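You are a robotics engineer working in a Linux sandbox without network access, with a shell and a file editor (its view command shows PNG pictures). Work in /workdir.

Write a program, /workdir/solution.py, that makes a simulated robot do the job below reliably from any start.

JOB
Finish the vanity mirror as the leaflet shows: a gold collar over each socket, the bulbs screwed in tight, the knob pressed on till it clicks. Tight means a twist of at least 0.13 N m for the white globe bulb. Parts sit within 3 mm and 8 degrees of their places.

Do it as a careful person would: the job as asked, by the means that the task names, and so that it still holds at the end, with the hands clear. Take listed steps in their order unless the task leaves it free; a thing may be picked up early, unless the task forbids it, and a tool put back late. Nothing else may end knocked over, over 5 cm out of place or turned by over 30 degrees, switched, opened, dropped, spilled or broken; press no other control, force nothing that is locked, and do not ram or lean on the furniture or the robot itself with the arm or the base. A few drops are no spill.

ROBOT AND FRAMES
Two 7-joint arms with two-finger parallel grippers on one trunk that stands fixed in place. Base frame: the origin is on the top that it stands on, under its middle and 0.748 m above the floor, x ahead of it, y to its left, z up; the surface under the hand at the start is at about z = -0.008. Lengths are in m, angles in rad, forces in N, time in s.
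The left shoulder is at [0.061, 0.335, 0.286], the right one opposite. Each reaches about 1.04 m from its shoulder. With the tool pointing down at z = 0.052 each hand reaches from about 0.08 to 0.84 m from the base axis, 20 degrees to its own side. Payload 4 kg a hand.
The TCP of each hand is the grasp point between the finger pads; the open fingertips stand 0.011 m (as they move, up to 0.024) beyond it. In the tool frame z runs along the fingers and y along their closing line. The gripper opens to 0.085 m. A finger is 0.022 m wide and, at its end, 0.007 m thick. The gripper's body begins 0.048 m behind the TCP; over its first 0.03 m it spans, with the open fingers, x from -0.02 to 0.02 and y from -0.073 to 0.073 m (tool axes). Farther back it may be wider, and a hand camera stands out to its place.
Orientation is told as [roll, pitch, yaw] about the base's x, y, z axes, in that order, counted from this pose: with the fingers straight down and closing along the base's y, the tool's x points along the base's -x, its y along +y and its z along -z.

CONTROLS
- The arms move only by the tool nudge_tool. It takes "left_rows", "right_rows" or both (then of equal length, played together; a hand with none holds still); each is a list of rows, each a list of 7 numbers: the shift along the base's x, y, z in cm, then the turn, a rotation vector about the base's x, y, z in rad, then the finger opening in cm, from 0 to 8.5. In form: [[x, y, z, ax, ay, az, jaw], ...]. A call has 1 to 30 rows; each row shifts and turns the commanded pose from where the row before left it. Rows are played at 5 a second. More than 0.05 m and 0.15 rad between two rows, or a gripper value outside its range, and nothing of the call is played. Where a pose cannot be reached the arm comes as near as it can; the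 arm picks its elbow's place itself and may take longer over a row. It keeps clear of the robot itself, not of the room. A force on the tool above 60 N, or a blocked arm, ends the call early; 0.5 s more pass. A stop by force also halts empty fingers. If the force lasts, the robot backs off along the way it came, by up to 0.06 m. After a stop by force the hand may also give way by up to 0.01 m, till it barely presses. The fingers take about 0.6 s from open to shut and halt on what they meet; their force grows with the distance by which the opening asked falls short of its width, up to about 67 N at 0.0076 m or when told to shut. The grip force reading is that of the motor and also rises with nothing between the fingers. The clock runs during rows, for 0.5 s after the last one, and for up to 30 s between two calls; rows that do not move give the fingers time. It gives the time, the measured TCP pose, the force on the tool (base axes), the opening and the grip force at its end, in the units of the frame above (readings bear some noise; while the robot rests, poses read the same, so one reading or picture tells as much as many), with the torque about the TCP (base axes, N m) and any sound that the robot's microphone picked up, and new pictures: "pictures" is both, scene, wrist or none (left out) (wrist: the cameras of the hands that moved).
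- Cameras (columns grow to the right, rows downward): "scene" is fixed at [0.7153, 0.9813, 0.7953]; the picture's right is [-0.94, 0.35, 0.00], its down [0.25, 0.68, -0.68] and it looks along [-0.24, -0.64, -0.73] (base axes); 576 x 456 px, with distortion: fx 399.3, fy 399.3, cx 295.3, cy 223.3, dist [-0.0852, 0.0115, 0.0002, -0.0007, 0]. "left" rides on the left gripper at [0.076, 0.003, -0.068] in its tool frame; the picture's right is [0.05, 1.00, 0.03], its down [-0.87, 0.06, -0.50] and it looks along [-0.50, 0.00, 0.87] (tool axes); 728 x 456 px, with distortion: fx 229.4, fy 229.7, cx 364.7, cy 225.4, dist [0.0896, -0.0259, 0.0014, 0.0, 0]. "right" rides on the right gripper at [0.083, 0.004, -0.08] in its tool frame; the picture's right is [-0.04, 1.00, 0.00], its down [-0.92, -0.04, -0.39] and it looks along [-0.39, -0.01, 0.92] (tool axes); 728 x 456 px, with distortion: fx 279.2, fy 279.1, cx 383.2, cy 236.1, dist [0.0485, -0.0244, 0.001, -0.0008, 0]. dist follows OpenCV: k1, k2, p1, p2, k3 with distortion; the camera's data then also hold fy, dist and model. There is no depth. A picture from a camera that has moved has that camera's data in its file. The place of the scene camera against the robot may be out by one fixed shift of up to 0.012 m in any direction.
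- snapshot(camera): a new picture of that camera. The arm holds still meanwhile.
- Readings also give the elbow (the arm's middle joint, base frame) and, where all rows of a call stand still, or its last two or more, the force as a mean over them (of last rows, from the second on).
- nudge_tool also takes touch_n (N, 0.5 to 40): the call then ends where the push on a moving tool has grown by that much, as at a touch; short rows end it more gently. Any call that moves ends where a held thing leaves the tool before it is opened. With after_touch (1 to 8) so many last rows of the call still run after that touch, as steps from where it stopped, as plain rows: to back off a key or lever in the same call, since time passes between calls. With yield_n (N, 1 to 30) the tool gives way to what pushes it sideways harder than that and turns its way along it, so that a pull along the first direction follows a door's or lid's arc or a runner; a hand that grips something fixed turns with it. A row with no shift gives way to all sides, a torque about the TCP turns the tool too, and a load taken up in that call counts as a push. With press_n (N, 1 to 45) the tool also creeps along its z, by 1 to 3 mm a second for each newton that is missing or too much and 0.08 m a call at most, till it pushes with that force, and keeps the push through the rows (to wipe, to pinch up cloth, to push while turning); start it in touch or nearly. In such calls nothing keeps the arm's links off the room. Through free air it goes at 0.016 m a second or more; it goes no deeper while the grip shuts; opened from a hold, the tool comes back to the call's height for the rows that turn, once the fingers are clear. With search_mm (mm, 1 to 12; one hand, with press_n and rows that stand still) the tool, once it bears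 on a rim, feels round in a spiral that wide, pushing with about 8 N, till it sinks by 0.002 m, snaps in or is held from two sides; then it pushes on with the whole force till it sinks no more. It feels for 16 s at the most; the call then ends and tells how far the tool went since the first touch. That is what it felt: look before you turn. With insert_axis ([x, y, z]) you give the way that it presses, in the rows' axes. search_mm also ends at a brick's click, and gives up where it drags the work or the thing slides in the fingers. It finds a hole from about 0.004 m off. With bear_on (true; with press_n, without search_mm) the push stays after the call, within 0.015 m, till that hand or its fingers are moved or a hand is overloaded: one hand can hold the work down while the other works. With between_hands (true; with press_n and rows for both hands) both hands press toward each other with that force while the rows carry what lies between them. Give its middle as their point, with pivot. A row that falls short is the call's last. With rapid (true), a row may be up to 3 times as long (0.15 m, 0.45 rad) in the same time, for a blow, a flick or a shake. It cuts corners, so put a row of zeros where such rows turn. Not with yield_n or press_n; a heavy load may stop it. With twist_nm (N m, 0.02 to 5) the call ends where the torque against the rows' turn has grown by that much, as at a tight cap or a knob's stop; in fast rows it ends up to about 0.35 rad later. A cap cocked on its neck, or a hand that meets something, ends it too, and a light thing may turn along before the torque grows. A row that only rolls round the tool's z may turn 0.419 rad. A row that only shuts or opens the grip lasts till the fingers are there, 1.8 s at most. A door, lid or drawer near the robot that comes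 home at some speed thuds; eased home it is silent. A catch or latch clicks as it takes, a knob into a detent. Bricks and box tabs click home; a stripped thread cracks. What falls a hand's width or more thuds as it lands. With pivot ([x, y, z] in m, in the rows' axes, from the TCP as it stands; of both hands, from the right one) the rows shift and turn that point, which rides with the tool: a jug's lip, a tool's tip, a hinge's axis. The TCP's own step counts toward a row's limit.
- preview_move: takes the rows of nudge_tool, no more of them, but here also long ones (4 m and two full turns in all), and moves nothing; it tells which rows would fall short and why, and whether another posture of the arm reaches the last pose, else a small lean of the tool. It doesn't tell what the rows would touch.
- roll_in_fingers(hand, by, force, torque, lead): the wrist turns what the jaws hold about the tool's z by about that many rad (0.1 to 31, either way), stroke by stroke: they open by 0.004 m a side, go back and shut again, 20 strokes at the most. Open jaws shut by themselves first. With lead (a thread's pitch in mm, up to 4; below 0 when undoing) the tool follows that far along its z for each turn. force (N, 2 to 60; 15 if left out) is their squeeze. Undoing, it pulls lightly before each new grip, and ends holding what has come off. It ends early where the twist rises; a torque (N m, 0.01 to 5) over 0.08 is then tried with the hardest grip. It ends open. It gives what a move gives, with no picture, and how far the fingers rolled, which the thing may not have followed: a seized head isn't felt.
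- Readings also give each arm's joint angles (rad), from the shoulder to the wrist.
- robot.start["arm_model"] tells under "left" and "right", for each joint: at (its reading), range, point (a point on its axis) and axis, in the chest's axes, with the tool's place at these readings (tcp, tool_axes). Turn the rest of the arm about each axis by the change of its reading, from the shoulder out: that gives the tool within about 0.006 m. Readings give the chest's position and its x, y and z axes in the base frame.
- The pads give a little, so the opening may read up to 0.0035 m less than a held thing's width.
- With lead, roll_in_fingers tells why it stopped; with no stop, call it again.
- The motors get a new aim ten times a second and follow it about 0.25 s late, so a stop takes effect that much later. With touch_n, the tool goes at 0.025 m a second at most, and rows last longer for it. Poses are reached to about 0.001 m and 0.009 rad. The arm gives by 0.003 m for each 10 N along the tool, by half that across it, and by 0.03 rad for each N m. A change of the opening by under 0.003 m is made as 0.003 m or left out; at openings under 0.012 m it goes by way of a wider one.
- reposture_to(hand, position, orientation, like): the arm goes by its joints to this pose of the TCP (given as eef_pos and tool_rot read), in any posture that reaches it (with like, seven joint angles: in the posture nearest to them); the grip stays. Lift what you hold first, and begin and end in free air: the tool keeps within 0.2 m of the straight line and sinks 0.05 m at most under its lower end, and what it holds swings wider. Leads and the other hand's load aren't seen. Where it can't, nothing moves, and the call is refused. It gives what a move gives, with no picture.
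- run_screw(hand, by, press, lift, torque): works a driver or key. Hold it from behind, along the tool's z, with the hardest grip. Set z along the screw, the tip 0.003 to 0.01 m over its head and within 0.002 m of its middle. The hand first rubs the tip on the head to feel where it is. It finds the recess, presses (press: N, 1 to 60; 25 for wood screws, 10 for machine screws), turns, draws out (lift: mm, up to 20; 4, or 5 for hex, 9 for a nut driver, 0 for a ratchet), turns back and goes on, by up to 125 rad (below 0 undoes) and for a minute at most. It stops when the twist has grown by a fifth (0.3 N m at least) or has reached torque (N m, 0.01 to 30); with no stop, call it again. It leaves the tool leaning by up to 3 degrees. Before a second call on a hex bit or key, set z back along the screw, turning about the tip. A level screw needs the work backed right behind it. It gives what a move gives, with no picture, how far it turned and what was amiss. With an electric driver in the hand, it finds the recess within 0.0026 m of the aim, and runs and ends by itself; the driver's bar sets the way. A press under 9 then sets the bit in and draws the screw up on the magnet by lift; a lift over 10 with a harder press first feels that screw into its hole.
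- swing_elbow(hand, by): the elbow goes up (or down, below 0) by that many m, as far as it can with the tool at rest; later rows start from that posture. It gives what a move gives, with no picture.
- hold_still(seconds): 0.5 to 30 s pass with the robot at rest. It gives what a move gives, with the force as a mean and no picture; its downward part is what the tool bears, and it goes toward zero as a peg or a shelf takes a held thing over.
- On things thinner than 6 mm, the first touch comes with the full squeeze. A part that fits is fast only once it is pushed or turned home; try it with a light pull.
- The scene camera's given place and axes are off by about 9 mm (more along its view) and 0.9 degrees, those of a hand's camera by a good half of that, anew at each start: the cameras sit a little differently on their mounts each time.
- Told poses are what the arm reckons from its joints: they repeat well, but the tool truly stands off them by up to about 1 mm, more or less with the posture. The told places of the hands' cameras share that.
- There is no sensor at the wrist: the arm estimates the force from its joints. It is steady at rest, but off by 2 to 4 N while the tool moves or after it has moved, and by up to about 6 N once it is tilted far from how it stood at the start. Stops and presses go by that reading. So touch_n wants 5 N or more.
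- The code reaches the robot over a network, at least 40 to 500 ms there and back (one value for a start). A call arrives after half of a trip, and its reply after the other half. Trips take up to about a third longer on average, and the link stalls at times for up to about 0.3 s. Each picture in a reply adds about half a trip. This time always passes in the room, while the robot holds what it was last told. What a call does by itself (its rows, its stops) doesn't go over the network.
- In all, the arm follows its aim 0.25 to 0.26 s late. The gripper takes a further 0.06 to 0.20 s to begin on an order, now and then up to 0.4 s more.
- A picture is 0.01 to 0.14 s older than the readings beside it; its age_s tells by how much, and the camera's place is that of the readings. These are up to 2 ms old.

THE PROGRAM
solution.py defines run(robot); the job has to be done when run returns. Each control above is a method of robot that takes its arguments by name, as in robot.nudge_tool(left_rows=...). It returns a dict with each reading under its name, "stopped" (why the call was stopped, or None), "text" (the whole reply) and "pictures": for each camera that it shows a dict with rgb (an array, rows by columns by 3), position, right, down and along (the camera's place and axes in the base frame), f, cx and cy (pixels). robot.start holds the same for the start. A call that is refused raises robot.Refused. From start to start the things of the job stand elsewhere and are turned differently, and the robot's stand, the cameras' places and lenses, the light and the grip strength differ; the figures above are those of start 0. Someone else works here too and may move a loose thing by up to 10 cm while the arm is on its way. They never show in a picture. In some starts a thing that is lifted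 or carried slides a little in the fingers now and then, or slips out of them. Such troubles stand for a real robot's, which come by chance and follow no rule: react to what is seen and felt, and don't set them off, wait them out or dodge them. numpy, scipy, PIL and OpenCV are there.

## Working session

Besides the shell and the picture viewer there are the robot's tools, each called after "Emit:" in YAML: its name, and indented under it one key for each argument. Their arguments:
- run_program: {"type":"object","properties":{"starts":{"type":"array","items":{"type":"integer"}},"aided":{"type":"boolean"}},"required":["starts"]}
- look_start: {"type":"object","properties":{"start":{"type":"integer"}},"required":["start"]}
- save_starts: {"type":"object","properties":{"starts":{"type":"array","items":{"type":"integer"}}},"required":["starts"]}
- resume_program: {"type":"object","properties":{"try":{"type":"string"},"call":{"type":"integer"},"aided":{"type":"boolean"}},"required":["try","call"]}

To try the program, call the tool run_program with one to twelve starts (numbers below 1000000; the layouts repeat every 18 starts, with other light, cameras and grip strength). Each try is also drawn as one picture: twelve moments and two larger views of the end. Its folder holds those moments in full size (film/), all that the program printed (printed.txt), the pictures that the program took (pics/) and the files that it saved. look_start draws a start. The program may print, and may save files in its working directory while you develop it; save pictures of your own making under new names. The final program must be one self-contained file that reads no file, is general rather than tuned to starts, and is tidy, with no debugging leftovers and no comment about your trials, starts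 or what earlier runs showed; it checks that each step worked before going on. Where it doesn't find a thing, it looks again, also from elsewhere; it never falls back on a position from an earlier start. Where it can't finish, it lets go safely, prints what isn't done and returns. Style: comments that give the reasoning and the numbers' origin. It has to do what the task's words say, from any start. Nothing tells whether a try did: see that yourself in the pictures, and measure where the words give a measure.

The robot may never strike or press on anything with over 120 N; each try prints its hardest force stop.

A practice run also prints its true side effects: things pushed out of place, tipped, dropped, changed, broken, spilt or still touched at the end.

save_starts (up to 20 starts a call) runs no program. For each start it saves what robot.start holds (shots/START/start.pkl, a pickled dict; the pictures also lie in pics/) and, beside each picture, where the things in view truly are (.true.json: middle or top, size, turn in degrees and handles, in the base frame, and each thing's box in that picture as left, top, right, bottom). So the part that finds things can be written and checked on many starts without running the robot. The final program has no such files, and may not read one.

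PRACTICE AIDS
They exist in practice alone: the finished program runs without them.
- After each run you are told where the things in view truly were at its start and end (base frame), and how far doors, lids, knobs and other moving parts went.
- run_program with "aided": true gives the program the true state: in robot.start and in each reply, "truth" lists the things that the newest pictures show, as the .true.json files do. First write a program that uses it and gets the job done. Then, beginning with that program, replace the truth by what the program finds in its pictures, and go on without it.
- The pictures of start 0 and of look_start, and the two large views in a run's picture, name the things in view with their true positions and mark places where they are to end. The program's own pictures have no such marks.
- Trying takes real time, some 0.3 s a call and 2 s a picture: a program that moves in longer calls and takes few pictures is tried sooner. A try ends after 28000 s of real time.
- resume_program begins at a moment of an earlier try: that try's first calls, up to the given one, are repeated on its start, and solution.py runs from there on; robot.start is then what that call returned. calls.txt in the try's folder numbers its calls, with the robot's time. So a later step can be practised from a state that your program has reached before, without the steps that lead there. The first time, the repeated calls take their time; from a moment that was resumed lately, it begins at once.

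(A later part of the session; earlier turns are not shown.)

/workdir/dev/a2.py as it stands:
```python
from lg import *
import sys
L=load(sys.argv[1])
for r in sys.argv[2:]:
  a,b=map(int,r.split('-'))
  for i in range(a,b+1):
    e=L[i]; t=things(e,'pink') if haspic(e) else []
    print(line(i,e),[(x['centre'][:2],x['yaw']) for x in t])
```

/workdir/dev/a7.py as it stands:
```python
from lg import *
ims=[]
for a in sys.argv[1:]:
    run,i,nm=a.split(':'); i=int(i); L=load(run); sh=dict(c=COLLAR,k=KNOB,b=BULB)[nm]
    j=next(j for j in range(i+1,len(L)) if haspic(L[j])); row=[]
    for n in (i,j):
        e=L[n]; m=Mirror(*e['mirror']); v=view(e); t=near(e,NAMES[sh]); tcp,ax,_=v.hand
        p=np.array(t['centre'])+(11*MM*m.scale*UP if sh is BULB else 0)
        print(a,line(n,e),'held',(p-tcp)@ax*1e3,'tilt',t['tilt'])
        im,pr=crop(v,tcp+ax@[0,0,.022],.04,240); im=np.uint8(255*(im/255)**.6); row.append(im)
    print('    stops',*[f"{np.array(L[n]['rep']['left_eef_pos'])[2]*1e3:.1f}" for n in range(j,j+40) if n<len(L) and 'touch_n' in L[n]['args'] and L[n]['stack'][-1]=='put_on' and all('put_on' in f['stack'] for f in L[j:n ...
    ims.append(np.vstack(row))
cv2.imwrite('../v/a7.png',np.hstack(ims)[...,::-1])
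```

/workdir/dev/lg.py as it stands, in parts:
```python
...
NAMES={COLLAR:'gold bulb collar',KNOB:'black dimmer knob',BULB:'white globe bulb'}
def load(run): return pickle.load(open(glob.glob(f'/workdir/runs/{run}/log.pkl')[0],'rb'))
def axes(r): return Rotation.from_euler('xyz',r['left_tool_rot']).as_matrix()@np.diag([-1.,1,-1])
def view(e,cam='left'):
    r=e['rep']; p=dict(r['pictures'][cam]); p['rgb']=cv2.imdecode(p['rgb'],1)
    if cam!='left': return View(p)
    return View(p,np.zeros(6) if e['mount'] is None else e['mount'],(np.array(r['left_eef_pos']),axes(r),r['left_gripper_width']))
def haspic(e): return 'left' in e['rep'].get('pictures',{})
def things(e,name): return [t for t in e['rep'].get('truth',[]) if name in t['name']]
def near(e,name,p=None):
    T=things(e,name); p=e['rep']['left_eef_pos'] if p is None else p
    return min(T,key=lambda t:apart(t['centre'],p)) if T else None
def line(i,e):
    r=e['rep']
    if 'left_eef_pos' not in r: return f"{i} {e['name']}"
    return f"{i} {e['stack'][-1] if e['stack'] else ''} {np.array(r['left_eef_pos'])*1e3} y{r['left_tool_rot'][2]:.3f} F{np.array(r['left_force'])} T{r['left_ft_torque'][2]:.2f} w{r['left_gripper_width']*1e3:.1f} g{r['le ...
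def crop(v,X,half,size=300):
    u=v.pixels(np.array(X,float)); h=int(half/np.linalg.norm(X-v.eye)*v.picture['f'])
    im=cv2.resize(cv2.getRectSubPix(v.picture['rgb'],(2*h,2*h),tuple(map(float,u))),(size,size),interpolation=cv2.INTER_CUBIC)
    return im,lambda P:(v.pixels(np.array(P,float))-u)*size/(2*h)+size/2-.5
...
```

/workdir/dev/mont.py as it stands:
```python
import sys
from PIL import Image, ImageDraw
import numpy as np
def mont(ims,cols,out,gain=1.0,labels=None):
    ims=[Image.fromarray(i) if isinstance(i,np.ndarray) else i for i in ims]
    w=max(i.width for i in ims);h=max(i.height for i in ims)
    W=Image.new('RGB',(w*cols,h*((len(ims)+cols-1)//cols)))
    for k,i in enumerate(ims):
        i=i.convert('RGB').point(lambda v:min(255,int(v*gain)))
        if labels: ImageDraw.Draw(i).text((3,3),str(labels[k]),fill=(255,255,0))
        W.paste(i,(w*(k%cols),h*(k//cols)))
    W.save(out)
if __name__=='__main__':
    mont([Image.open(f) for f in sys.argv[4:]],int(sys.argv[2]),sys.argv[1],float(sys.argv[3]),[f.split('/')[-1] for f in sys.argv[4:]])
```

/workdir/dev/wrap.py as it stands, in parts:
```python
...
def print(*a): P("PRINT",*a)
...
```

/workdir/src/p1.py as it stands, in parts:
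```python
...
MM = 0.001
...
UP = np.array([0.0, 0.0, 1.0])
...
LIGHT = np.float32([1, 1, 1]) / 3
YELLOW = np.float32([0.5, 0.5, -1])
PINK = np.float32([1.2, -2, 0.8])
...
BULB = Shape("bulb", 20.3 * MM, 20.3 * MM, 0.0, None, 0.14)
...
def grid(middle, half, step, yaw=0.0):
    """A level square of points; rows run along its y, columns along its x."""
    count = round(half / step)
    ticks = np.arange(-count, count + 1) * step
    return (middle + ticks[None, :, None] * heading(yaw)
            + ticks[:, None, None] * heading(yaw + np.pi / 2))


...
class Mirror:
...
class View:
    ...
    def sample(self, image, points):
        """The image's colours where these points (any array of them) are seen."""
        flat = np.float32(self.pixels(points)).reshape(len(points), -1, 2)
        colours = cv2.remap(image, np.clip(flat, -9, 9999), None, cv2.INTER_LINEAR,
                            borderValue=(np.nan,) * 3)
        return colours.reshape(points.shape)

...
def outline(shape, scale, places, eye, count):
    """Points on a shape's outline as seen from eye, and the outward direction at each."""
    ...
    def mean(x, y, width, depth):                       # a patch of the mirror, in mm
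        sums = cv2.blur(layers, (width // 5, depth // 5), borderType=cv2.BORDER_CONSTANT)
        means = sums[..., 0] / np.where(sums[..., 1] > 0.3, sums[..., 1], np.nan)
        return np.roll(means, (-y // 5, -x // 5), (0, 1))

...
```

```bash
cd /workdir/dev; python3 sm.py 017 | grep -v "short" | cut -c1-200
```

```text
== 017_start106 k0.947 threads | snapF ['22.5'] | cpu ['36']
   14 SETBACK ['pick'] the fingers did not close on the collar
   168       mirror_followed 0 0.25 -> True t=421
   178 SETBACK ['check_seated'] the collar does not sit right
   363 SETBACK ['pick', 'inspect'] the bulb is not where it was seen
   40lslid[ 0.8  0.4 -2.2]t0 70lx6 90nx5
== 017_start110 k1.011 threads | snapF ['11.7'] | cpu ['36']
   15 SETBACK ['pick'] the collar had to be drawn out of a corner first
   48 SETBACK ['pick'] the fingers met something beside the collar
   76 SETBACK ['pick'] the collar had to be drawn out of a corner first
   208       tighten 0 -> False t=552
   501       tighten 5 -> False t=1244
   13lx0slid[104.4 166.4 304. ]t0 22lx4 54lslid[-1.9  0.9  0.4]t1 74lx0slid[ 34.4  95.2 278.8]t0 83lx2slid[ 2.1 -0.2  0.4]t0 105nx7slid[-0.6 -2.3 -0.2]t0 135oslid[-1.9  1.4 -0.1]t0 232oslid[-2.1  1.3 
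== 017_start113 k0.984 threads | snapF ['11.6'] | cpu ['87']
   184 SETBACK ['check_seated'] the bulb does not sit right
   189 SETBACK ['pick', 'inspect'] the bulb is not where it was seen
   384 SETBACK ['check_seated'] the bulb does not sit right
   392 SETBACK ['pick'] the fingers did not close on the bulb
   410 SETBACK ['check_seated'] the bulb does not sit right
   557 SETBACK ['screw_in', 'creep_home'] the bulb does not get tight
   579 SETBACK ['screw_in', 'creep_home', 'regrip'] the fingers did not close on the bulb
   584 SETBACK ['pick', 'inspect'] the bulb is not where it was seen
   589 SETBACK ['pick', 'inspect'] the bulb is not where it was seen
   594 SETBACK ['pick', 'inspect'] the bulb is not where it was seen
   599 SETBACK ['pick', 'inspect'] the bulb is not where it was seen
   616 SETBACK ['pick', 'inspect'] the bulb is not where it was seen
   23lslid[-0.   2.2  0.4]t0 33lslid[1.3 2.3 0.6]t0 63lslid[0.3 2.2 1.4]t0 73nslid[-1.4  0.4 -2.9]t1 173oslid[-0.5  1.6 -1.4]t6 196oslid[-1.   1.8 -1. ]t3 374oslid[ 0.6  1.4 -2.5]t8 391ox0slid[-14.8  
== 017_start115 k0.943 threads | snapF ['32.3'] | cpu ['29']
   161 SETBACK ['pick', 'inspect'] the bulb is not where it was seen
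   389       tighten 4 -> False t=991
   13lslid[-2.6  0.8  0.9]t0 73nx9 289oslid[ 0.8 -2.2 -0.1]t0
== 017_start116 k1.024 threads | snapF ['30.4'] | cpu ['24']
   60 SETBACK ['pick', 'confirm'] the collar is not where it was seen
   43lx5 292oslid[ 0.4 -1.  -0.8]t4
== 017_start117 k1.065 threads | snapF ['23.2'] | cpu ['23']
   182       tighten 0 -> False t=452
   73nx17 126oslid[ 0.4 -0.9 -1.6]t4 383ox6slid[-0.7 -2.  -1.6]t7
== 017_start118 k1.022 threads | snapF ['26.8'] | cpu ['51']
   32 SETBACK ['pick', 'confirm'] the collar is not where it was seen
   50 SETBACK ['pick'] the collar had to be drawn out of a corner first
   69 SETBACK ['pick'] the collar had to be drawn out of a corner first
   78 SETBACK ['pick'] the collar had to be drawn out of a corner first
   87 SETBACK ['pick'] the collar had to be drawn out of a corner first
   97 SETBACK ['pick'] the collar had to be drawn out of a corner first
   206       tighten 0 -> False t=606
   239       tighten 0 -> False t=685
   262       tighten 0 -> False t=738
   566       tighten 5 -> False t=1449
   48lx0slid[ 42.1  98.5 284.7]t0 67lx0slid[ 43.5  96.3 285. ]t0 76lx0slid[ 40.6  96.7 285. ]t0 85lx0slid[ 40.1  97.2 283.9]t0 95lx0slid[ 41.3  94.3 284.6]t0
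== 017_start119 k0.926 threads | snapF ['17.8'] | cpu ['29']
   35 SETBACK ['pick'] the fingers did not close on the collar
   161       tighten 0 -> False t=446
   304       tighten 2 -> False t=781
   315       tighten 2 -> False t=798
   84nx5 375oslid[-0.2 -0.3  0.1]t2
== 017_start120 k0.947 threads | snapF ['32.7'] | cpu ['29']
   72 SETBACK ['pick', 'confirm'] the knob is not where it was seen
   343       tighten 2 -> False t=947
   469       tighten 4 -> False t=1270
   78nx7 279oslid[-0.3 -0.5 -0.2]t2
== 017_start121 k0.976 threads | snapF ['15.4'] | cpu ['91']
   166       tighten 0 -> False t=484
   272       tighten 1 -> False t=779
   405       tighten 3 -> False t=1127
   469 SETBACK ['put_on', 'feel_in'] the bulb slipped out of the fingers
   490 SETBACK ['put_on', 'line_up'] the seat of the bulb is not in sight
   514 SETBACK ['put_on', 'line_up'] the seat of the bulb is not in sight
   538 SETBACK ['put_on', 'line_up'] the seat of the bulb is not in sight
   562 SETBACK ['put_on', 'line_up'] the seat of the bulb is not in sight
   73nx2 416ox25 476ox0 500ox0 524ox0 548ox0
```

```bash
cd /workdir/dev && python3 a7.py 017_start113:173:b 017_start113:196:b 017_start113:374:b 017_start117:383:b 017_start121:416:b 017_start116:292:b | cut -c1-200; python3 a2.py 017_start113 175-181;  python3 a2.py 017_start113 376-381; grep -E "^ ?(17[0-9]|37[0-9]) " ../runs/017_start113/dbg.txt | cut -c1-200
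```

```text
017_start113:173:b 173 pick [475.6 243.   47.2] y1.569 F[0.7 1.3 1.8] T0.03 w37.6 g37   held [-0.  -0.4  9.4] tilt 0
017_start113:173:b 175 travel [672.6 522.8 130.8] y0.876 F[-0.6  2.4  1.3] T0.02 w37.6 g38   held [-0.5  1.2  8. ] tilt 6
    stops
017_start113:196:b 196 pick [416.3 209.4  47.8] y1.396 F[-2.2  1.8  0.6] T0.09 w38.1 g40   held [-0.7 -0.6 10. ] tilt 0
017_start113:196:b 198 travel [666.8 525.9 131.8] y0.874 F[-1.   1.6  0.8] T0.05 w38.4 g41   held [-1.7  1.2  9. ] tilt 3
    stops
017_start113:374:b 374 pick [332.7 343.6  48.2] y-2.964 F[-0.7  1.1  2. ] T0.07 w38.4 g45   held [ 0.4 -0.3 10.4] tilt 0
017_start113:374:b 376 travel [521.6 382.4 131.7] y-2.531 F[-1.6  0.1  1.2] T0.05 w38.1 g42   held [0.9 1.1 7.9] tilt 8
    stops
017_start117:383:b 383 pick [430.2 224.7  59.6] y2.355 F[-0.8 -0.2  0.7] T0.10 w41.6 g19   held [0.4 0.6 9.9] tilt 0
017_start117:383:b 385 travel [485.3 511.7 147. ] y2.444 F[-0.4 -0.5  0.5] T0.17 w41.6 g18   held [-0.3 -1.4  8.3] tilt 7
    stops
017_start121:416:b 416 pick [248.5 342.6  53.3] y-2.620 F[1.5 1.6 1.6] T0.05 w38.8 g32   held [-0.8  0.2 10.9] tilt 0
017_start121:416:b 418 travel [473.7 377.2 136.3] y-2.360 F[0.4 0.2 1.2] T0.03 w38.8 g33   held [-0.8  0.4  9.9] tilt 0
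    stops
017_start116:292:b 292 pick [329.5 305.3  53.9] y-1.138 F[-0.1 -2.9  3.3] T-0.01 w39.8 g31   held [-0.5  0.3 10.6] tilt 0
017_start116:292:b 294 travel [423.1 424.3 139.1] y-2.964 F[-0.5 -0.7 -1.1] T0.09 w40.2 g30   held [ 0.  -0.7  9.8] tilt 4
    stops
175 travel [672.6 522.8 130.8] y0.876 F[-0.6  2.4  1.3] T0.02 w37.6 g38   [([0.597, 0.451], -136.0)]
176 feel_in [669.8 519.   93.2] y0.875 F[-0.9  1.4  0.3] T0.01 w37.2 g38   []
177 feel_in [670.3 518.7  79.2] y0.873 F[-1.6  0.8 -0.8] T0.01 w37.6 g38 STOP  []
178 let_go [670.4 518.6  79.3] y0.871 F[-0.9  0.1 -0.8] T0.01 w47.3 g0   []
179 check_seated [670.  518.7 129.9] y0.873 F[-2.   3.7 -0.2] T0.05 w47.3 g0   [([0.594, 0.453], -135.0)]
180 travel [695.7 499.5 179.8] y-1.576 F[-2.1  1.1 -0.4] T0.04 w47.3 g0   []
181 travel [700.  495.9 188.7] y-0.890 F[-0.1  1.5 -1. ] T-0.01 w47.3 g0   [([0.594, 0.453], -135.0)]
376 travel [521.6 382.4 131.7] y-2.531 F[-1.6  0.1  1.2] T0.05 w38.1 g42   [([0.602, 0.452], -139.0)]
377 feel_in [524.7 386.3  92.3] y-2.531 F[-0.4  1.7  1.3] T0.08 w38.1 g43   []
378 feel_in [525.2 386.3  78.4] y-2.531 F[-2.2  1.5  1.3] T0.08 w38.1 g43 STOP  []
379 let_go [524.5 386.4  78.3] y-2.531 F[-1.3  1.7  0.8] T0.09 w47.6 g0   []
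380 check_seated [524.8 386.2 128.3] y-2.531 F[-0.1  1.2  0.5] T0.06 w47.3 g0   [([0.603, 0.45], -138.0)]
381 travel [556.3 346.4 189.1] y-1.084 F[0.7 2.  0.5] T-0.03 w47.6 g0   [([0.603, 0.45], -138.0)]
170      note 1.0 0.001042 -> None t=426
170     check_seated collar 1 -> [670.2 520.   26.3] t=426
170      next_part bulb -> [474.7 242.4  38.1] t=426
171      inspect bulb [474.7 242.4  38.1] -> ['V', '[475.5 243.   38.1]', 'arr', '[]'] t=429
171       choose .. 0.06 0.04997 arr -> ['[475.5 243.   48.1] y-4.71 l0.00', 0.005] t=429
171      plan_grasp bulb [475.5 243.   38.1] arr -> ['[475.5 243.   48.1] y-4.71 l0.00', 0.005] t=429
172      confirm bulb [475.5 243.   38.1] V -> [475.9 243.2  38.1] t=431
174     pick bulb -> [-0.2 -0.   9.1] t=437
174       depth_in_fingers V bulb [-0.2 -0.   9.1] -> 0.009304 t=437
175       choose .. 0.06 0.0452 arr [-723.3 -690.5   -0. ] -> ['[669.1 519.4  79.2] y-5.41 l0.00', 0.005] t=439
176       depth_in_fingers V bulb [-0.2 -0.   9.1] -> 0.008126 t=443
176      line_up bulb 1 [-0.2 -0.   9.1] 0.007383 -> [669.7 519.6  78. ] y-5.41 l0.00 t=443
178    ! ['feel_in'] stopped in row 14 (left hand): the force on the tool changed by as much as was asked; the commanded pose now lies on the row's line, as far along as the tool got None [] [-1.6, 0.
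178      feel_in bulb [669.7 519.6  78. ] y-5.41 l0.00 0.007383 -> 0.001184 t=448
179      let_go -> None t=449
179     put_on bulb 1 [-0.2 -0.   9.1] -> None t=449
370     screw_in 3 [466.8 446.3  70.1] -> 18.4 t=894
371      note 1.0 0.001013 -> None t=896
371     check_seated collar 4 -> [524.9 385.1  26.3] t=896
371      next_part bulb -> [333.4 344.4  38.1] t=896
372      inspect bulb [333.4 344.4  38.1] -> ['V', '[333.  343.6  38.1]', '[]', '[]'] t=899
372       choose .. 0.06 0.04997 [] -> ['[333.  343.6  48.1] y-2.97 l0.00', 0.005] t=899
372      plan_grasp bulb [333.  343.6  38.1] [] -> ['[333.  343.6  48.1] y-2.97 l0.00', 0.005] t=899
373      confirm bulb [333.  343.6  38.1] V -> [332.8 343.9  38.1] t=901
375     pick bulb -> [ 0.2 -0.  10.1] t=906
375       depth_in_fingers V bulb [ 0.2 -0.  10.1] -> 0.0104 t=906
376       choose .. 0.06 0.0464 arr [760.6 649.2  -0. ] -> ['[525.2 385.9  80.2] y-2.53 l0.00', 0.005] t=908
377       depth_in_fingers V bulb [ 0.2 -0.  10.1] -> 0.008034 t=912
377      line_up bulb 4 [ 0.2 -0.  10.1] 0.007383 -> [524.7 386.1  77.8] y-2.53 l0.00 t=912
379    ! ['feel_in'] stopped in row 14 (left hand): the force on the tool changed by as much as was asked; the commanded pose now lies on the row's line, as far along as the tool got None [] [-2.2, 1.
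379      feel_in bulb [524.7 386.1  77.8] y-2.53 l0.00 0.007383 -> 0.000576 t=916
```

View /workdir/v/a7.png

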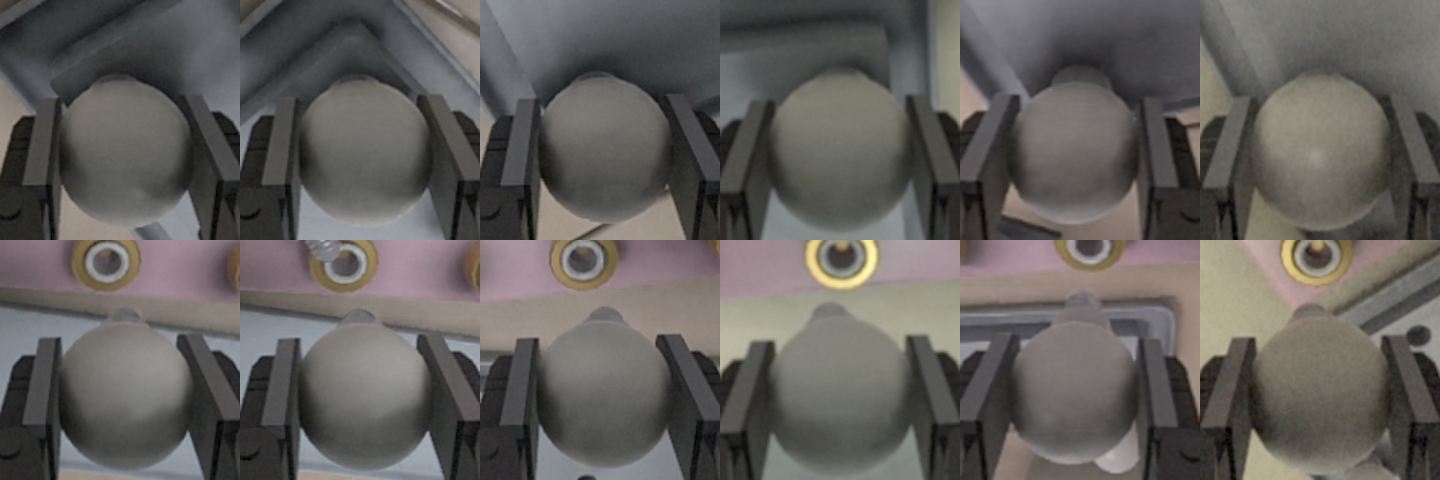

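```bash
cd /workdir/dev; cat > c3.py <<'E'
from lg import *
# c3.py RUN:a-b:name  -> truth of things that moved between pictures a..b
for a in sys.argv[1:]:
    run,rg,nm=a.split(':'); L=load(run); i0,i1=map(int,rg.split('-')); print('==',a); ref=None
    for i in range(i0,i1+1):
        e=L[i]; s=line(i,e)
        if haspic(e):
            t=near(e,nm); s+=' | %s t%s'%(np.array(t['centre'])*1e3,t['tilt']) if t else ''
        print(s)
E
python3 c3.py 017_start106:10-14:"bulb collar" 017_start119:31-34:"bulb collar" 017_start113:179-179:globe 017_start113:380-380:globe 017_start118:64-68:"bulb collar" 017_start110:45-47:"bulb collar"; python3 - <<'E'
from lg import *
L=load('017_start121')
p0=np.array(L[420]['rep']['left_eef_pos'])
print(*[f"{(np.array(L[i]['rep']['left_eef_pos'])-p0)*1e3}w{L[i]['rep']['left_gripper_width']*1e3:.0f}" for i in range(420,469,2)])
print(line(468,L[468]),L[468]['rep']['stopped'])
L=load('017_start117')
p0=np.array(L[387]['rep']['left_eef_pos'])
print(*[f"{(np.array(L[i]['rep']['left_eef_pos'])-p0)*1e3}" for i in range(387,399,2)])
E
grep -E "^ ?(41[2-9]) " ../runs/017_start121/dbg.txt | cut -c1-150; python3 sm.py 017_start113 017_start121| grep short
```

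```text
== 017_start106:10-14:bulb collar
10 travel [725.6 578.3 117.7] y-2.007 F[ 0.3  0.4 -1.6] T0.10 w85.1 g0   | [716. 561.   4.] t0
11 travel [740.5 625.7  50.6] y-2.965 F[-0.8  0.1 -1. ] T0.12 w40.9 g0   | [717. 611.   4.] t0
12 pick [742.2 623.8  21.1] y-2.964 F[-0.9  1.6 -1. ] T0.08 w40.9 g0  
13 pick [742.4 623.7  21.7] y-2.964 F[-0.3  1.  -0.4] T0.11 w25.7 g0   | [717. 611.   4.] t0
14 travel [568.2 423.6 333.1] y-0.881 F[ 1.2  0.2 -1.1] T0.10 w25.7 g0   | [716. 561.   4.] t0
== 017_start119:31-34:bulb collar
31 travel [679.  671.  133.5] y2.178 F[-0.5 -0.5 -0.8] T0.07 w42.5 g0   | [704. 633.  10.] t0
32 travel [702.8 633.8  57.5] y2.176 F[-0.4 -1.1  0.2] T0.08 w39.4 g0   | [655. 657.  10.] t0
33 pick [703.5 634.4  24.5] y2.184 F[-0.6 -0.1  3. ] T0.01 w39.4 g1  
34 pick [704.1 635.   26.1] y2.185 F[-0.4  0.5  4.4] T-0.12 w24.8 g0   | [666. 665.  10.] t0
== 017_start113:179-179:globe
179 check_seated [670.  518.7 129.9] y0.873 F[-2.   3.7 -0.2] T0.05 w47.3 g0   | [660. 484.  43.] t110
== 017_start113:380-380:globe
380 check_seated [524.8 386.2 128.3] y-2.531 F[-0.1  1.2  0.5] T0.06 w47.3 g0   | [515. 409.  41.] t110
== 017_start118:64-68:bulb collar
64 travel [702.3 569.4 124.3] y-2.967 F[-2.9 -2.   0.5] T0.05 w45.9 g0   | [748. 549.   3.] t0
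65 travel [751.  584.2  58.3] y-2.094 F[ 0.5 -2.4 -1. ] T0.16 w43.1 g0   | [752. 586.   3.] t0
66 pick [750.9 584.4  27.2] y-2.094 F[0.4 0.2 1.4] T0.12 w43.1 g0  
67 pick [750.9 584.5  27.7] y-2.094 F[0.4 0.3 1.5] T0.12 w36.7 g80   | [752. 586.   3.] t0
68 pick [737.1 586.1  28.9] y-2.094 F[-0.2 -2.7 -1.2] T0.15 w36.7 g79  
== 017_start110:45-47:bulb collar
45 travel [675.6 674.  126.3] y2.442 F[ 0.1 -0.1  0. ] T-0.16 w44.8 g0   | [659. 712.  11.] t0
46 travel [719.3 648.7  58.6] y2.440 F[ 1.2 -0.7  1. ] T-0.06 w44.8 g0   | [723. 647.  11.] t0
47 pick [720.2 648.7  34. ] y2.440 F[ 0.  -0.4  0. ] T-0.05 w41.9 g0 STOP 
[0. 0. 0.]w39 [0.8 0.1 0.4]w39 [0.  2.2 1.6]w39 [-1.5  2.2  0.8]w39 [-3.3  0.1  1.2]w39 [-1.8 -1.2  1.3]w39 [ 0.4 -2.4  1.8]w39 [ 3.6 -0.1  1.7]w39 [2.9 2.2 2.1]w38 [2.1 4.2 2.6]w38 [-1.5  5.1  3.1]w38 [-2.9  3.9  3.4]w38 [-3.7  2.7  3.4]w38 [-4.8  0.2  4.3]w38 [-4.3 -1.8  4.1]w38 [-2.2 -4.1  4.8]w38 [-1.1 -3.9  6.4]w38 [-1.1 -0.6  7.7]w38 [ 0.8 -2.2  8.6]w38 [ 3.7 -2.2  9. ]w39 [ 5.2 -0.7 10.2]w39 [ 6.1  2.7 10. ]w39 [ 5.1  4.5 12.2]w37 [ 3.4  6.1 14.6]w36 [ 0.2  6.3 15.9]w34
468 feel_in [470.9 381.  102.2] y-2.354 F[ 1.8 -0.4  0.9] T-0.01 w34.4 g17 STOP  stopped in row 6 (left hand): the force on the tool changed by as much as was asked; the commanded pose now lies on the row's line, as far along as the tool got
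[0. 0. 0.] [4.4 2.5 4.9] [2.1 3.3 4.7] [-1.   2.8  3.1] [-1.1  0.6  0.4] [-0.6 -0.5 -0.8]
412     screw_in 3 [402.  423.   75.5] -> 21.9 t=1140
413      note 1.0 0.0002781 -> None t=1143
413     check_seated collar 4 -> [468.7 372.9  32.1] t=1143
413      next_part bulb -> [246.7 342.5  43.8] t=1143
414      inspect bulb [246.7 342.5  43.8] -> ['V', '[246.  340.7  43.8]', '[]', '[]'] t=1146
414       choose .. 0.06 0.04964 [] -> ['[247.7 341.7  53.6] y-2.62 l-0.20', 0.005] t=1146
414      plan_grasp bulb [246.  340.7  43.8] [] -> ['[247.7 341.7  53.6] y-2.62 l-0.20', 0.005] t=1146
415      confirm bulb [246.  340.7  43.8] V -> [246.2 341.6  43.8] t=1150
417     pick bulb -> [-0.5 -0.   9.8] t=1157
417       depth_in_fingers V bulb [-0.5 -0.   9.8] -> 0.01078 t=1157
418       choose .. 0.06 0.0468 arr [614.2 789.1  -0. ] -> ['[470.5 374.9  85. ] y-2.36 l-0.20', 0.005] t=1159
419       depth_in_fingers V bulb [-0.5 -0.   9.8] -> 0.009016 t=1163
419      line_up bulb 4 [-0.5 -0.   9.8] 0.007322 -> [470.  374.9  83.3] y-2.36 l-0.20 t=1163
   short c-0.3 c-0.4 c-0.3 c-0.1 c0.3 c0.6 k0.8 b-0.1 b1.2 b-0.6 b-0.6 b-0.2 b0.6 b-4.8 b-4.1 | seated 0.75/1.0 0.23/0.9 0.50/2.7 0.52/1.3 0.42/1.4 0.77/0.4 0.50/2.5 0.42/4.1 0.33/1.3 0.35/1.7 0.40/2.6 0.33/2.0 0.29/1.1 0.38/1.1 0.42/2.4 0.96/1.8
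   short c-0.1 c-0.5 c-0.3 c-0.4 c-0.9 c-0.3 k1.0 b1.2 b1.4 b1.1 b1.9 b1.5 | seated 0.73/1.6
```

```bash
cd /workdir/dev && cat > mkset.py <<'E'
# collects (grip, hover) picture pairs with truth -> held.pkl
from lg import *
S=[]
for d in sorted(glob.glob('/workdir/runs/01[4-9]*')):
    run=d.split('/')[-1]; L=load(run)
    for i,e in enumerate(L):
        if e['stack'][-1:]==['pick'] and haspic(e) and e['rep']['left_gripper_force']>5:
            n=next((n for n in range(i+1,len(L)) if haspic(L[n])),None)
            if not n or 'line_up' not in L[n]['stack'] or L[n]['rep']['left_gripper_force']<5: continue
            w=e['rep']['left_gripper_width']/e['mirror'][4]; nm='knob' if w<.028 else 'collar' if w<.0368 else 'bulb'
            S.append((run,i,nm,e,L[n]))
pickle.dump(S,open('held.pkl','wb')); print(len(S)); print(things(S[-1][4],'globe')[0])
E
python3 mkset.py
cat > c4.py <<'E'
from lg import *
S=pickle.load(open('held.pkl','rb')); SH={s.name:s for s in NAMES}
def sharp(view,points,outward,d=0.6*MM,cap=.15):
    step=view.sample(view.log,points+d*outward)-view.sample(view.log,points-d*outward)
    s=np.linalg.norm(step@np.c_[LIGHT,2*YELLOW,PINK],axis=-1)
    return np.nanmean(np.sqrt(s),-1)
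def truth(e,sh):
    m=Mirror(*e['mirror']); t=near(e,NAMES[sh]); return (np.array(t['centre'])+(11*MM*m.scale*UP if sh is BULB else 0)-e['rep']['left_eef_pos'])@axes(e['rep']),t['tilt']
if __name__=='__main__':
  R={}
  for run,i,nm,a,b in S:
    sh=SH[nm]; k=a['mirror'][4]; h0,_=truth(a,sh); h0[1]=0; out=[]
    for e in (a,b):
        v=view(e); tcp,tool,_=v.hand
        g=h0+grid(np.zeros(3),6*MM,.25*MM)[...,[0,2,1]].reshape(-1,3)
        sc=sharp(v,*outline(sh,k,tcp+g@tool.T,v.eye,48)); h=g[sc.argmax()]
        out+=list((h-truth(e,sh)[0])[[0,2]]*1e3)
    R.setdefault(nm,[]).append(out)
    if np.abs(out).max()>2.2: print(run,i,nm,np.array(out))
  for nm,r in R.items(): r=np.array(r); print(nm,len(r),r.mean(0),r.std(0),'diff',(r[:,2:]-r[:,:2]).mean(0),(r[:,2:]-r[:,:2]).std(0))
E
python3 c4.py
```

```text
315
{'name': 'white globe bulb', 'centre': [0.402, 0.43, 0.056], 'size': [0.039, 0.039, 0.061], 'yaw': -40.0, 'tilt': 0, 'foot_top_z': [0.026, 0.086]}
014_start5 13 collar [-1.   2.  -2.2  2.4]
014_start5 23 collar [-0.2  0.5 -3.1  2.5]
014_start5 33 collar [ 0.5 -0.5 -2.5  2.2]
014_start5 43 collar [ 0.7 -1.5 -1.8  2.3]
014_start5 53 collar [-1.   1.5 -2.3  2.6]
014_start5 63 collar [-1.   1.8 -4.4  5.4]
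014_start5 81 knob [-0.5  1.8 -2.9  3.7]
014_start5 102 bulb [ 0.2 -0.8 -2.8  2. ]
014_start5 234 bulb [-0.8  1.2  6.  -4.4]
014_start5 343 bulb [-0.7  1.  -3.3  2.4]
015_start100 50 collar [-1.   0.5 -2.2  1.7]
015_start100 60 collar [-1.   0.5 -2.5  1.7]
015_start100 150 bulb [-0.8 -0.5 -2.4  2.7]
015_start100 250 bulb [-1.5  1.  -2.6  1.6]
015_start101 13 collar [ 0.7 -1.  -2.6  0.9]
015_start101 43 collar [-1.5  1.  -2.6  1.4]
015_start101 53 collar [-0.8 -0.3 -2.9  0.7]
015_start101 63 collar [-1.2 -1.  -2.3  1.8]
015_start101 73 knob [-2.   2.  -2.5  2.8]
015_start101 96 bulb [-3.   2.5 -2.8  1.3]
015_start101 152 bulb [-2.3  1.2 -2.1  1.3]
015_start101 337 bulb [-2.5  2.  -3.   2.3]
015_start101 388 bulb [-2.3  0.8 -2.4  2.1]
015_start102 23 collar [-0.8  0.7 -1.8  2.9]
015_start102 43 collar [-1.2  2.2 -1.5  2.6]
015_start102 53 collar [-1.2  2.  -2.1  3.4]
015_start102 63 collar [ 0.2  0.  -1.9  2.8]
015_start102 130 bulb [-1.2  2.3 -1.9  1.9]
015_start102 244 bulb [-0.2 -0.3 -2.3  1.6]
015_start103 13 collar [-2.   2.2 -2.1  2.3]
015_start103 23 collar [-1.   1.3 -4.5  4.9]
015_start103 33 collar [-2.5  3.5 -3.6  3.5]
015_start103 43 collar [-0.8  0.5 -3.   3.3]
015_start103 53 collar [ 0.5 -0.5 -2.5  1.7]
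015_start103 63 collar [-2.3  3.5 -3.   3.3]
015_start103 73 knob [-1.2  2.5 -4.   4.7]
015_start103 98 bulb [-1.2  1.5 -3.6  4.1]
015_start103 199 bulb [-2.   2.  -2.2  2.3]
015_start103 322 bulb [-0.  -0.5 -2.9  3.4]
015_start104 13 collar [-1.7  2.5 -2.2  1.5]
015_start104 23 collar [-0.7  1.  -2.6  2.9]
015_start104 33 collar [-0.7  1.3 -2.   2.2]
015_start104 43 collar [-1.7  2.5 -2.3  2.7]
015_start104 54 collar [-1.5  2.  -2.7  4.7]
015_start104 74 knob [-1.7  2.3 -1.9  3.1]
015_start104 182 bulb [-1.5  1.2 -1.6  2.2]
015_start104 242 bulb [ 0.  -0.3 -2.1  2.6]
015_start105 13 collar [ 0.   0.5 -3.   1.7]
015_start105 23 collar [-2.3  1.3 -3.3  2.1]
015_start105 53 collar [ 0.5 -1.  -0.7  2.4]
015_start105 63 collar [-0.7  1.3 -1.4  2.3]
015_start105 73 knob [-0.5  2.  -1.5  2.9]
015_start105 99 bulb [ 0.   0.3 -2.4  2.5]
015_start105 223 bulb [-0.8 -0.3 -3.1  2.5]
015_start105 286 bulb [ 0.  -0.3 -2.8  1.3]
015_start105 477 bulb [ 0.   0.  -2.1  2.6]
016_start106 13 collar [-0.2  0.3 -1.3  2.2]
016_start106 23 collar [ 0.   0.5 -2.4  2.4]
016_start107 13 collar [-0.5  0.3 -1.7  3.1]
016_start107 27 collar [-1.5  2.7 -3.6  4.7]
016_start107 37 collar [-0.7  3.  -1.4  2.4]
016_start107 47 collar [-2.   3.  -2.7  4. ]
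016_start107 57 collar [-1.2  3.  -2.2  4.1]
016_start107 67 collar [-1.   2.7 -2.5  3.8]
016_start107 77 knob [-4.2  6.  -3.3  5.1]
016_start107 106 bulb [-1.   3.3 -2.4  3.9]
016_start107 203 bulb [-0.2  0.  -4.5  4.8]
016_start107 266 bulb [-0.7  1.2 -1.4  3.3]
016_start107 388 bulb [-1.   1.  -0.9  2.6]
016_start107 444 bulb [-1.   2.3 -1.4  1.9]
016_start108 13 collar [-1.5  1.5 -3.6  3.3]
016_start108 23 collar [-0.8 -0.5 -2.4  3.3]
016_start108 33 collar [-1.7  2.7 -3.5  4.5]
016_start108 43 collar [-2.   3.8 -3.7  3.1]
016_start108 53 collar [-0.7  1.3 -3.2  2.3]
016_start108 67 collar [-0.5 -0.5 -3.1  3.4]
016_start108 77 knob [-2.3  2.7 -3.4  4.3]
016_start108 99 bulb [-2.8  2.3 -3.9  5.5]
016_start108 184 bulb [-2.   2.  -2.4  2.3]
016_start108 239 bulb [-1.2 -0.8 -1.9  3.7]
016_start108 299 bulb [-0.3 -1.  -2.8  2. ]
016_start108 347 bulb [-1.8  0.8 -2.3  1.8]
016_start108 396 bulb [-1.8  1.2 -3.6  4.8]
016_start109 23 collar [ 1.  -1.3 -2.6  2.8]
016_start109 33 collar [-1.5  2.  -2.4  2.3]
016_start109 43 collar [-2.5  3.2 -2.5  3. ]
016_start109 53 collar [-1.   1.8 -3.1  3.9]
016_start109 63 collar [-2.8  3.2 -2.3  2.6]
016_start109 73 knob [-1.7  2.2 -2.2  3.5]
016_start109 92 bulb [-1.   1.7 -3.4  2.8]
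016_start109 328 bulb [-0.2  0.8  4.1 -3.3]
016_start110 13 collar [-1.2  0.5 -2.2  1.9]
016_start110 23 collar [-1.   2.3 -2.4  2.7]
016_start110 33 collar [-2.3  1.2 -2.5  1.6]
016_start110 43 collar [-2.5  1.3 -4.   2.3]
016_start110 62 collar [-1.5  1.  -3.   1.9]
016_start110 73 collar [ 0.   0.3 -4.   2.5]
016_start110 83 knob [ 0.   0.3 -2.2  1.8]
016_start110 100 bulb [-1.5 -0.8 -3.8  4. ]
016_start110 377 bulb [-2.   0.  -2.8  0.6]
016_start110 426 bulb [-1.8 -1.  -2.4 -0.3]
016_start111 13 collar [-2.   2.3 -1.1  1.4]
016_start111 23 collar [-1.2  1.3 -2.6  1.8]
016_start111 59 collar [-1.   1.  -2.2  1.8]
016_start111 69 collar [-0.3 -1.  -2.4  1.1]
016_start111 79 knob [-2.3  1.5 -1.4  2.6]
016_start111 97 bulb [ 0.  -0.8 -2.8  2.2]
016_start111 178 bulb [ 0.  -0.5  5.4 -3.8]
016_start111 349 bulb [ 0.2 -1.   5.8 -4.2]
016_start112 13 collar [-1.7  2.3 -2.   2.3]
016_start112 23 collar [-0.2 -0.3 -1.4  2.7]
016_start112 43 collar [-0.7  1.  -1.7  2.3]
016_start112 59 collar [-0.5  0.5 -2.2  2.6]
016_start112 69 collar [-0.5  0.3 -2.6  3.7]
016_start112 79 knob [-1.7  2.3 -1.2  1.9]
016_start112 148 bulb [-0.5  0.5 -2.7  3.4]
016_start112 359 bulb [-0.5 -0.3 -0.8  2.2]
016_start114 23 collar [-0.5  1.3 -1.9  2.4]
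016_start114 34 collar [ 0.2 -0.5 -2.   2.5]
016_start114 44 collar [-2.5  1.8 -1.9  2.7]
016_start114 62 collar [ 0.   1.3 -1.8  3.3]
016_start114 82 knob [ 0.   1.3 -1.5  2.8]
016_start114 99 bulb [-1.5  1.7 -1.9  2.5]
016_start114 208 bulb [ 0.5 -1.2 -3.8  3.1]
016_start114 390 bulb [-2.   2.3  5.8 -2.2]
016_start114 447 bulb [-1.   0.8 -3.4  4.2]
017_start106 20 collar [-6.   5.3 -2.3  2.6]
017_start106 50 collar [-2.5  2.5 -2.3  2.4]
017_start106 70 collar [-1.2  0.5 -2.3  2.3]
017_start106 185 collar [-1.   1.5 -1.8  2.6]
017_start106 315 bulb [-2.   2.3 -2.4  1.8]
017_start110 22 collar [-2.3  1.5 -2.7  2.6]
017_start110 38 collar [-1.2  1.7 -2.8  2.9]
017_start110 54 collar [-2.   1.7 -1.6  2.4]
017_start110 64 collar [-3.   2.3 -3.4  1.4]
017_start110 83 collar [-1.2  1.5 -4.1  2.1]
017_start110 95 collar [-0.2 -0.3 -3.2  2.8]
017_start110 105 knob [-2.3  1.5 -2.1  2.2]
017_start110 232 bulb [-1.5 -0.5 -1.6  2.4]
017_start110 351 bulb [-0.5 -0.5 -3.3  1.2]
017_start110 399 bulb [-2.   0.3 -3.2  2.4]
017_start110 450 bulb [-1.2 -1.  -3.5  2.2]
017_start113 13 collar [-2.8  2.  -1.9  3. ]
017_start113 33 collar [ 0.5  0.3 -2.3  1.9]
017_start113 53 collar [-1.5  1.8 -2.5  2.1]
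017_start113 63 collar [-5.   6.  -2.6  1.9]
017_start113 322 bulb [-1.  -0.3 -2.3  1.8]
017_start113 374 bulb [-1.   0.5 -2.3  2.3]
017_start113 400 bulb [6.  2.3 4.6 3.1]
017_start113 417 bulb [-4.2  3.8 -5.2  3.8]
017_start115 13 collar [-2.8  1.3 -1.6  1.1]
017_start115 43 collar [-1.   1.3 -3.1  1.9]
017_start115 53 collar [-2.3  1.  -3.7  1.6]
017_start115 63 collar [ 1.  -0.8 -3.5  1.3]
017_start115 289 bulb [-1.  -1.  -3.3  0.8]
017_start115 340 bulb [-1.8 -0.5 -2.6  1.4]
017_start115 404 bulb [-1.5  1.  -3.3  1.8]
017_start116 13 collar [-1.5  1.5 -2.8  2.4]
017_start116 43 collar [-3.8  3.2 -2.3  1.2]
017_start116 76 collar [ 1.  -1.3 -2.2  2.5]
017_start116 228 bulb [-1.2  0.5 -4.   2.5]
017_start116 397 bulb [-1.   1.  -2.6  1.2]
017_start117 23 collar [-1.5  3.  -1.2  2.3]
017_start117 33 collar [-0.5  1.5 -2.   2.7]
017_start117 43 collar [-2.3  2.5 -3.9  3.2]
017_start117 53 collar [-2.   2.  -3.4  3.3]
017_start117 63 collar [-0.2  0.  -3.5  3.3]
017_start117 73 knob [-1.   2.  -3.2  4.1]
017_start117 216 bulb [ 0.5 -0.8 -1.4  2.4]
017_start117 272 bulb [-2.3  3.3 -0.1  1.9]
017_start117 328 bulb [-0.2  0.  -2.9  2.6]
017_start117 383 bulb [-1.5  1.2 -2.3  2.8]
017_start118 115 collar [-1.2  2.  -1.8  2.5]
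017_start118 146 bulb [-0.8 -0.8 -2.6  2.4]
017_start118 274 bulb [-0.8  0.8 -2.   2.4]
017_start118 339 bulb [-1.2 -0.5 -2.6  2.2]
017_start118 512 bulb [-0.5  1.  -2.3  2.5]
017_start119 13 collar [ 0.   0.3 -1.8  2.2]
017_start119 51 collar [-1.   1.5 -3.1  1.7]
017_start119 84 knob [-1.   2.  -2.8  2.2]
017_start119 248 bulb [-2.   2.5  6.7 -3.2]
017_start119 327 bulb [-0.3 -0.5 -2.4  1.2]
017_start119 375 bulb [ 2.5 -4.8  1.  -3.1]
017_start119 424 bulb [-2.   1.7 -2.7  2.1]
017_start120 13 collar [-0.5  0.3 -3.   2.9]
017_start120 23 collar [-1.5  2.5 -2.8  2.8]
017_start120 33 collar [-1.3  1.8 -2.9  3.9]
017_start120 43 collar [-2.   2.5 -2.9  3.1]
017_start120 53 collar [-1.3  1.5 -2.2  2.5]
017_start120 63 collar [-0.7  2.  -2.8  3.6]
017_start120 78 knob [-1.8  2.2 -2.   2.8]
017_start120 113 bulb [-1.   0.8 -2.1  2.4]
017_start120 279 bulb [-1.5  1.  -2.3  2.2]
017_start120 355 bulb [ 0.   0.  -2.4  2.7]
017_start121 13 collar [-1.5  2.  -2.8  3.3]
017_start121 23 collar [-0.8  1.7 -1.9  2.6]
017_start121 33 collar [-1.5  1.3 -2.2  2.6]
017_start121 43 collar [-2.3  2.  -1.9  1.2]
017_start121 63 collar [-0.7  2.  -2.3  2.4]
017_start121 73 knob [-1.3  1.8 -2.   2.4]
017_start121 212 bulb [ 0.5 -1.7  6.4 -4.7]
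017_start121 353 bulb [-2.3  2.5 -0.9  0. ]
017_start121 524 bulb [-1.   1.7  5.  -3.3]
017_start121 548 bulb [-1.5  1.7  2.7 -5.1]
collar 147 [-1.1  1.2 -2.3  2.3] [1.  1.3 0.8 0.9] diff [-1.2  1.1] [1.2 1.3]
knob 24 [-1.3  1.7 -1.9  2.6] [1.  1.2 1.  1.1] diff [-0.6  0.9] [1.2 0.8]
bulb 144 [-0.9  0.4 -1.4  1.4] [1.1 1.2 2.1 1.8] diff [-0.5  1. ] [2.1 2. ]
```

```bash
cd /workdir/dev && cat > c5.py <<'E'
from lg import *
L=load('017_start113'); ims=[]
for i in (179,380,381,383):
    e=L[i]
    if not haspic(e): continue
    v=view(e); t=near(e,'globe'); ims.append(crop(v,np.array(t['centre']),.045,400)[0]); print(i,t)
cv2.imwrite('../v/c5.png',np.uint8(255*(np.hstack(ims)/255)**.7)[...,::-1])
E
python3 c5.py
```

```text
179 {'name': 'white globe bulb', 'centre': [0.66, 0.484, 0.043], 'size': [0.039, 0.039, 0.061], 'yaw': -75.0, 'tilt': 110, 'foot_top_z': [0.011, 0.074]}
380 {'name': 'white globe bulb', 'centre': [0.515, 0.409, 0.041], 'size': [0.039, 0.039, 0.061], 'yaw': -128.0, 'tilt': 110, 'foot_top_z': [0.004, 0.077]}
381 {'name': 'white globe bulb', 'centre': [0.515, 0.409, 0.041], 'size': [0.039, 0.039, 0.061], 'yaw': -128.0, 'tilt': 110, 'foot_top_z': [0.004, 0.077]}
383 {'name': 'white globe bulb', 'centre': [0.515, 0.409, 0.041], 'size': [0.039, 0.039, 0.061], 'yaw': -128.0, 'tilt': 110, 'foot_top_z': [0.004, 0.077]}
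```

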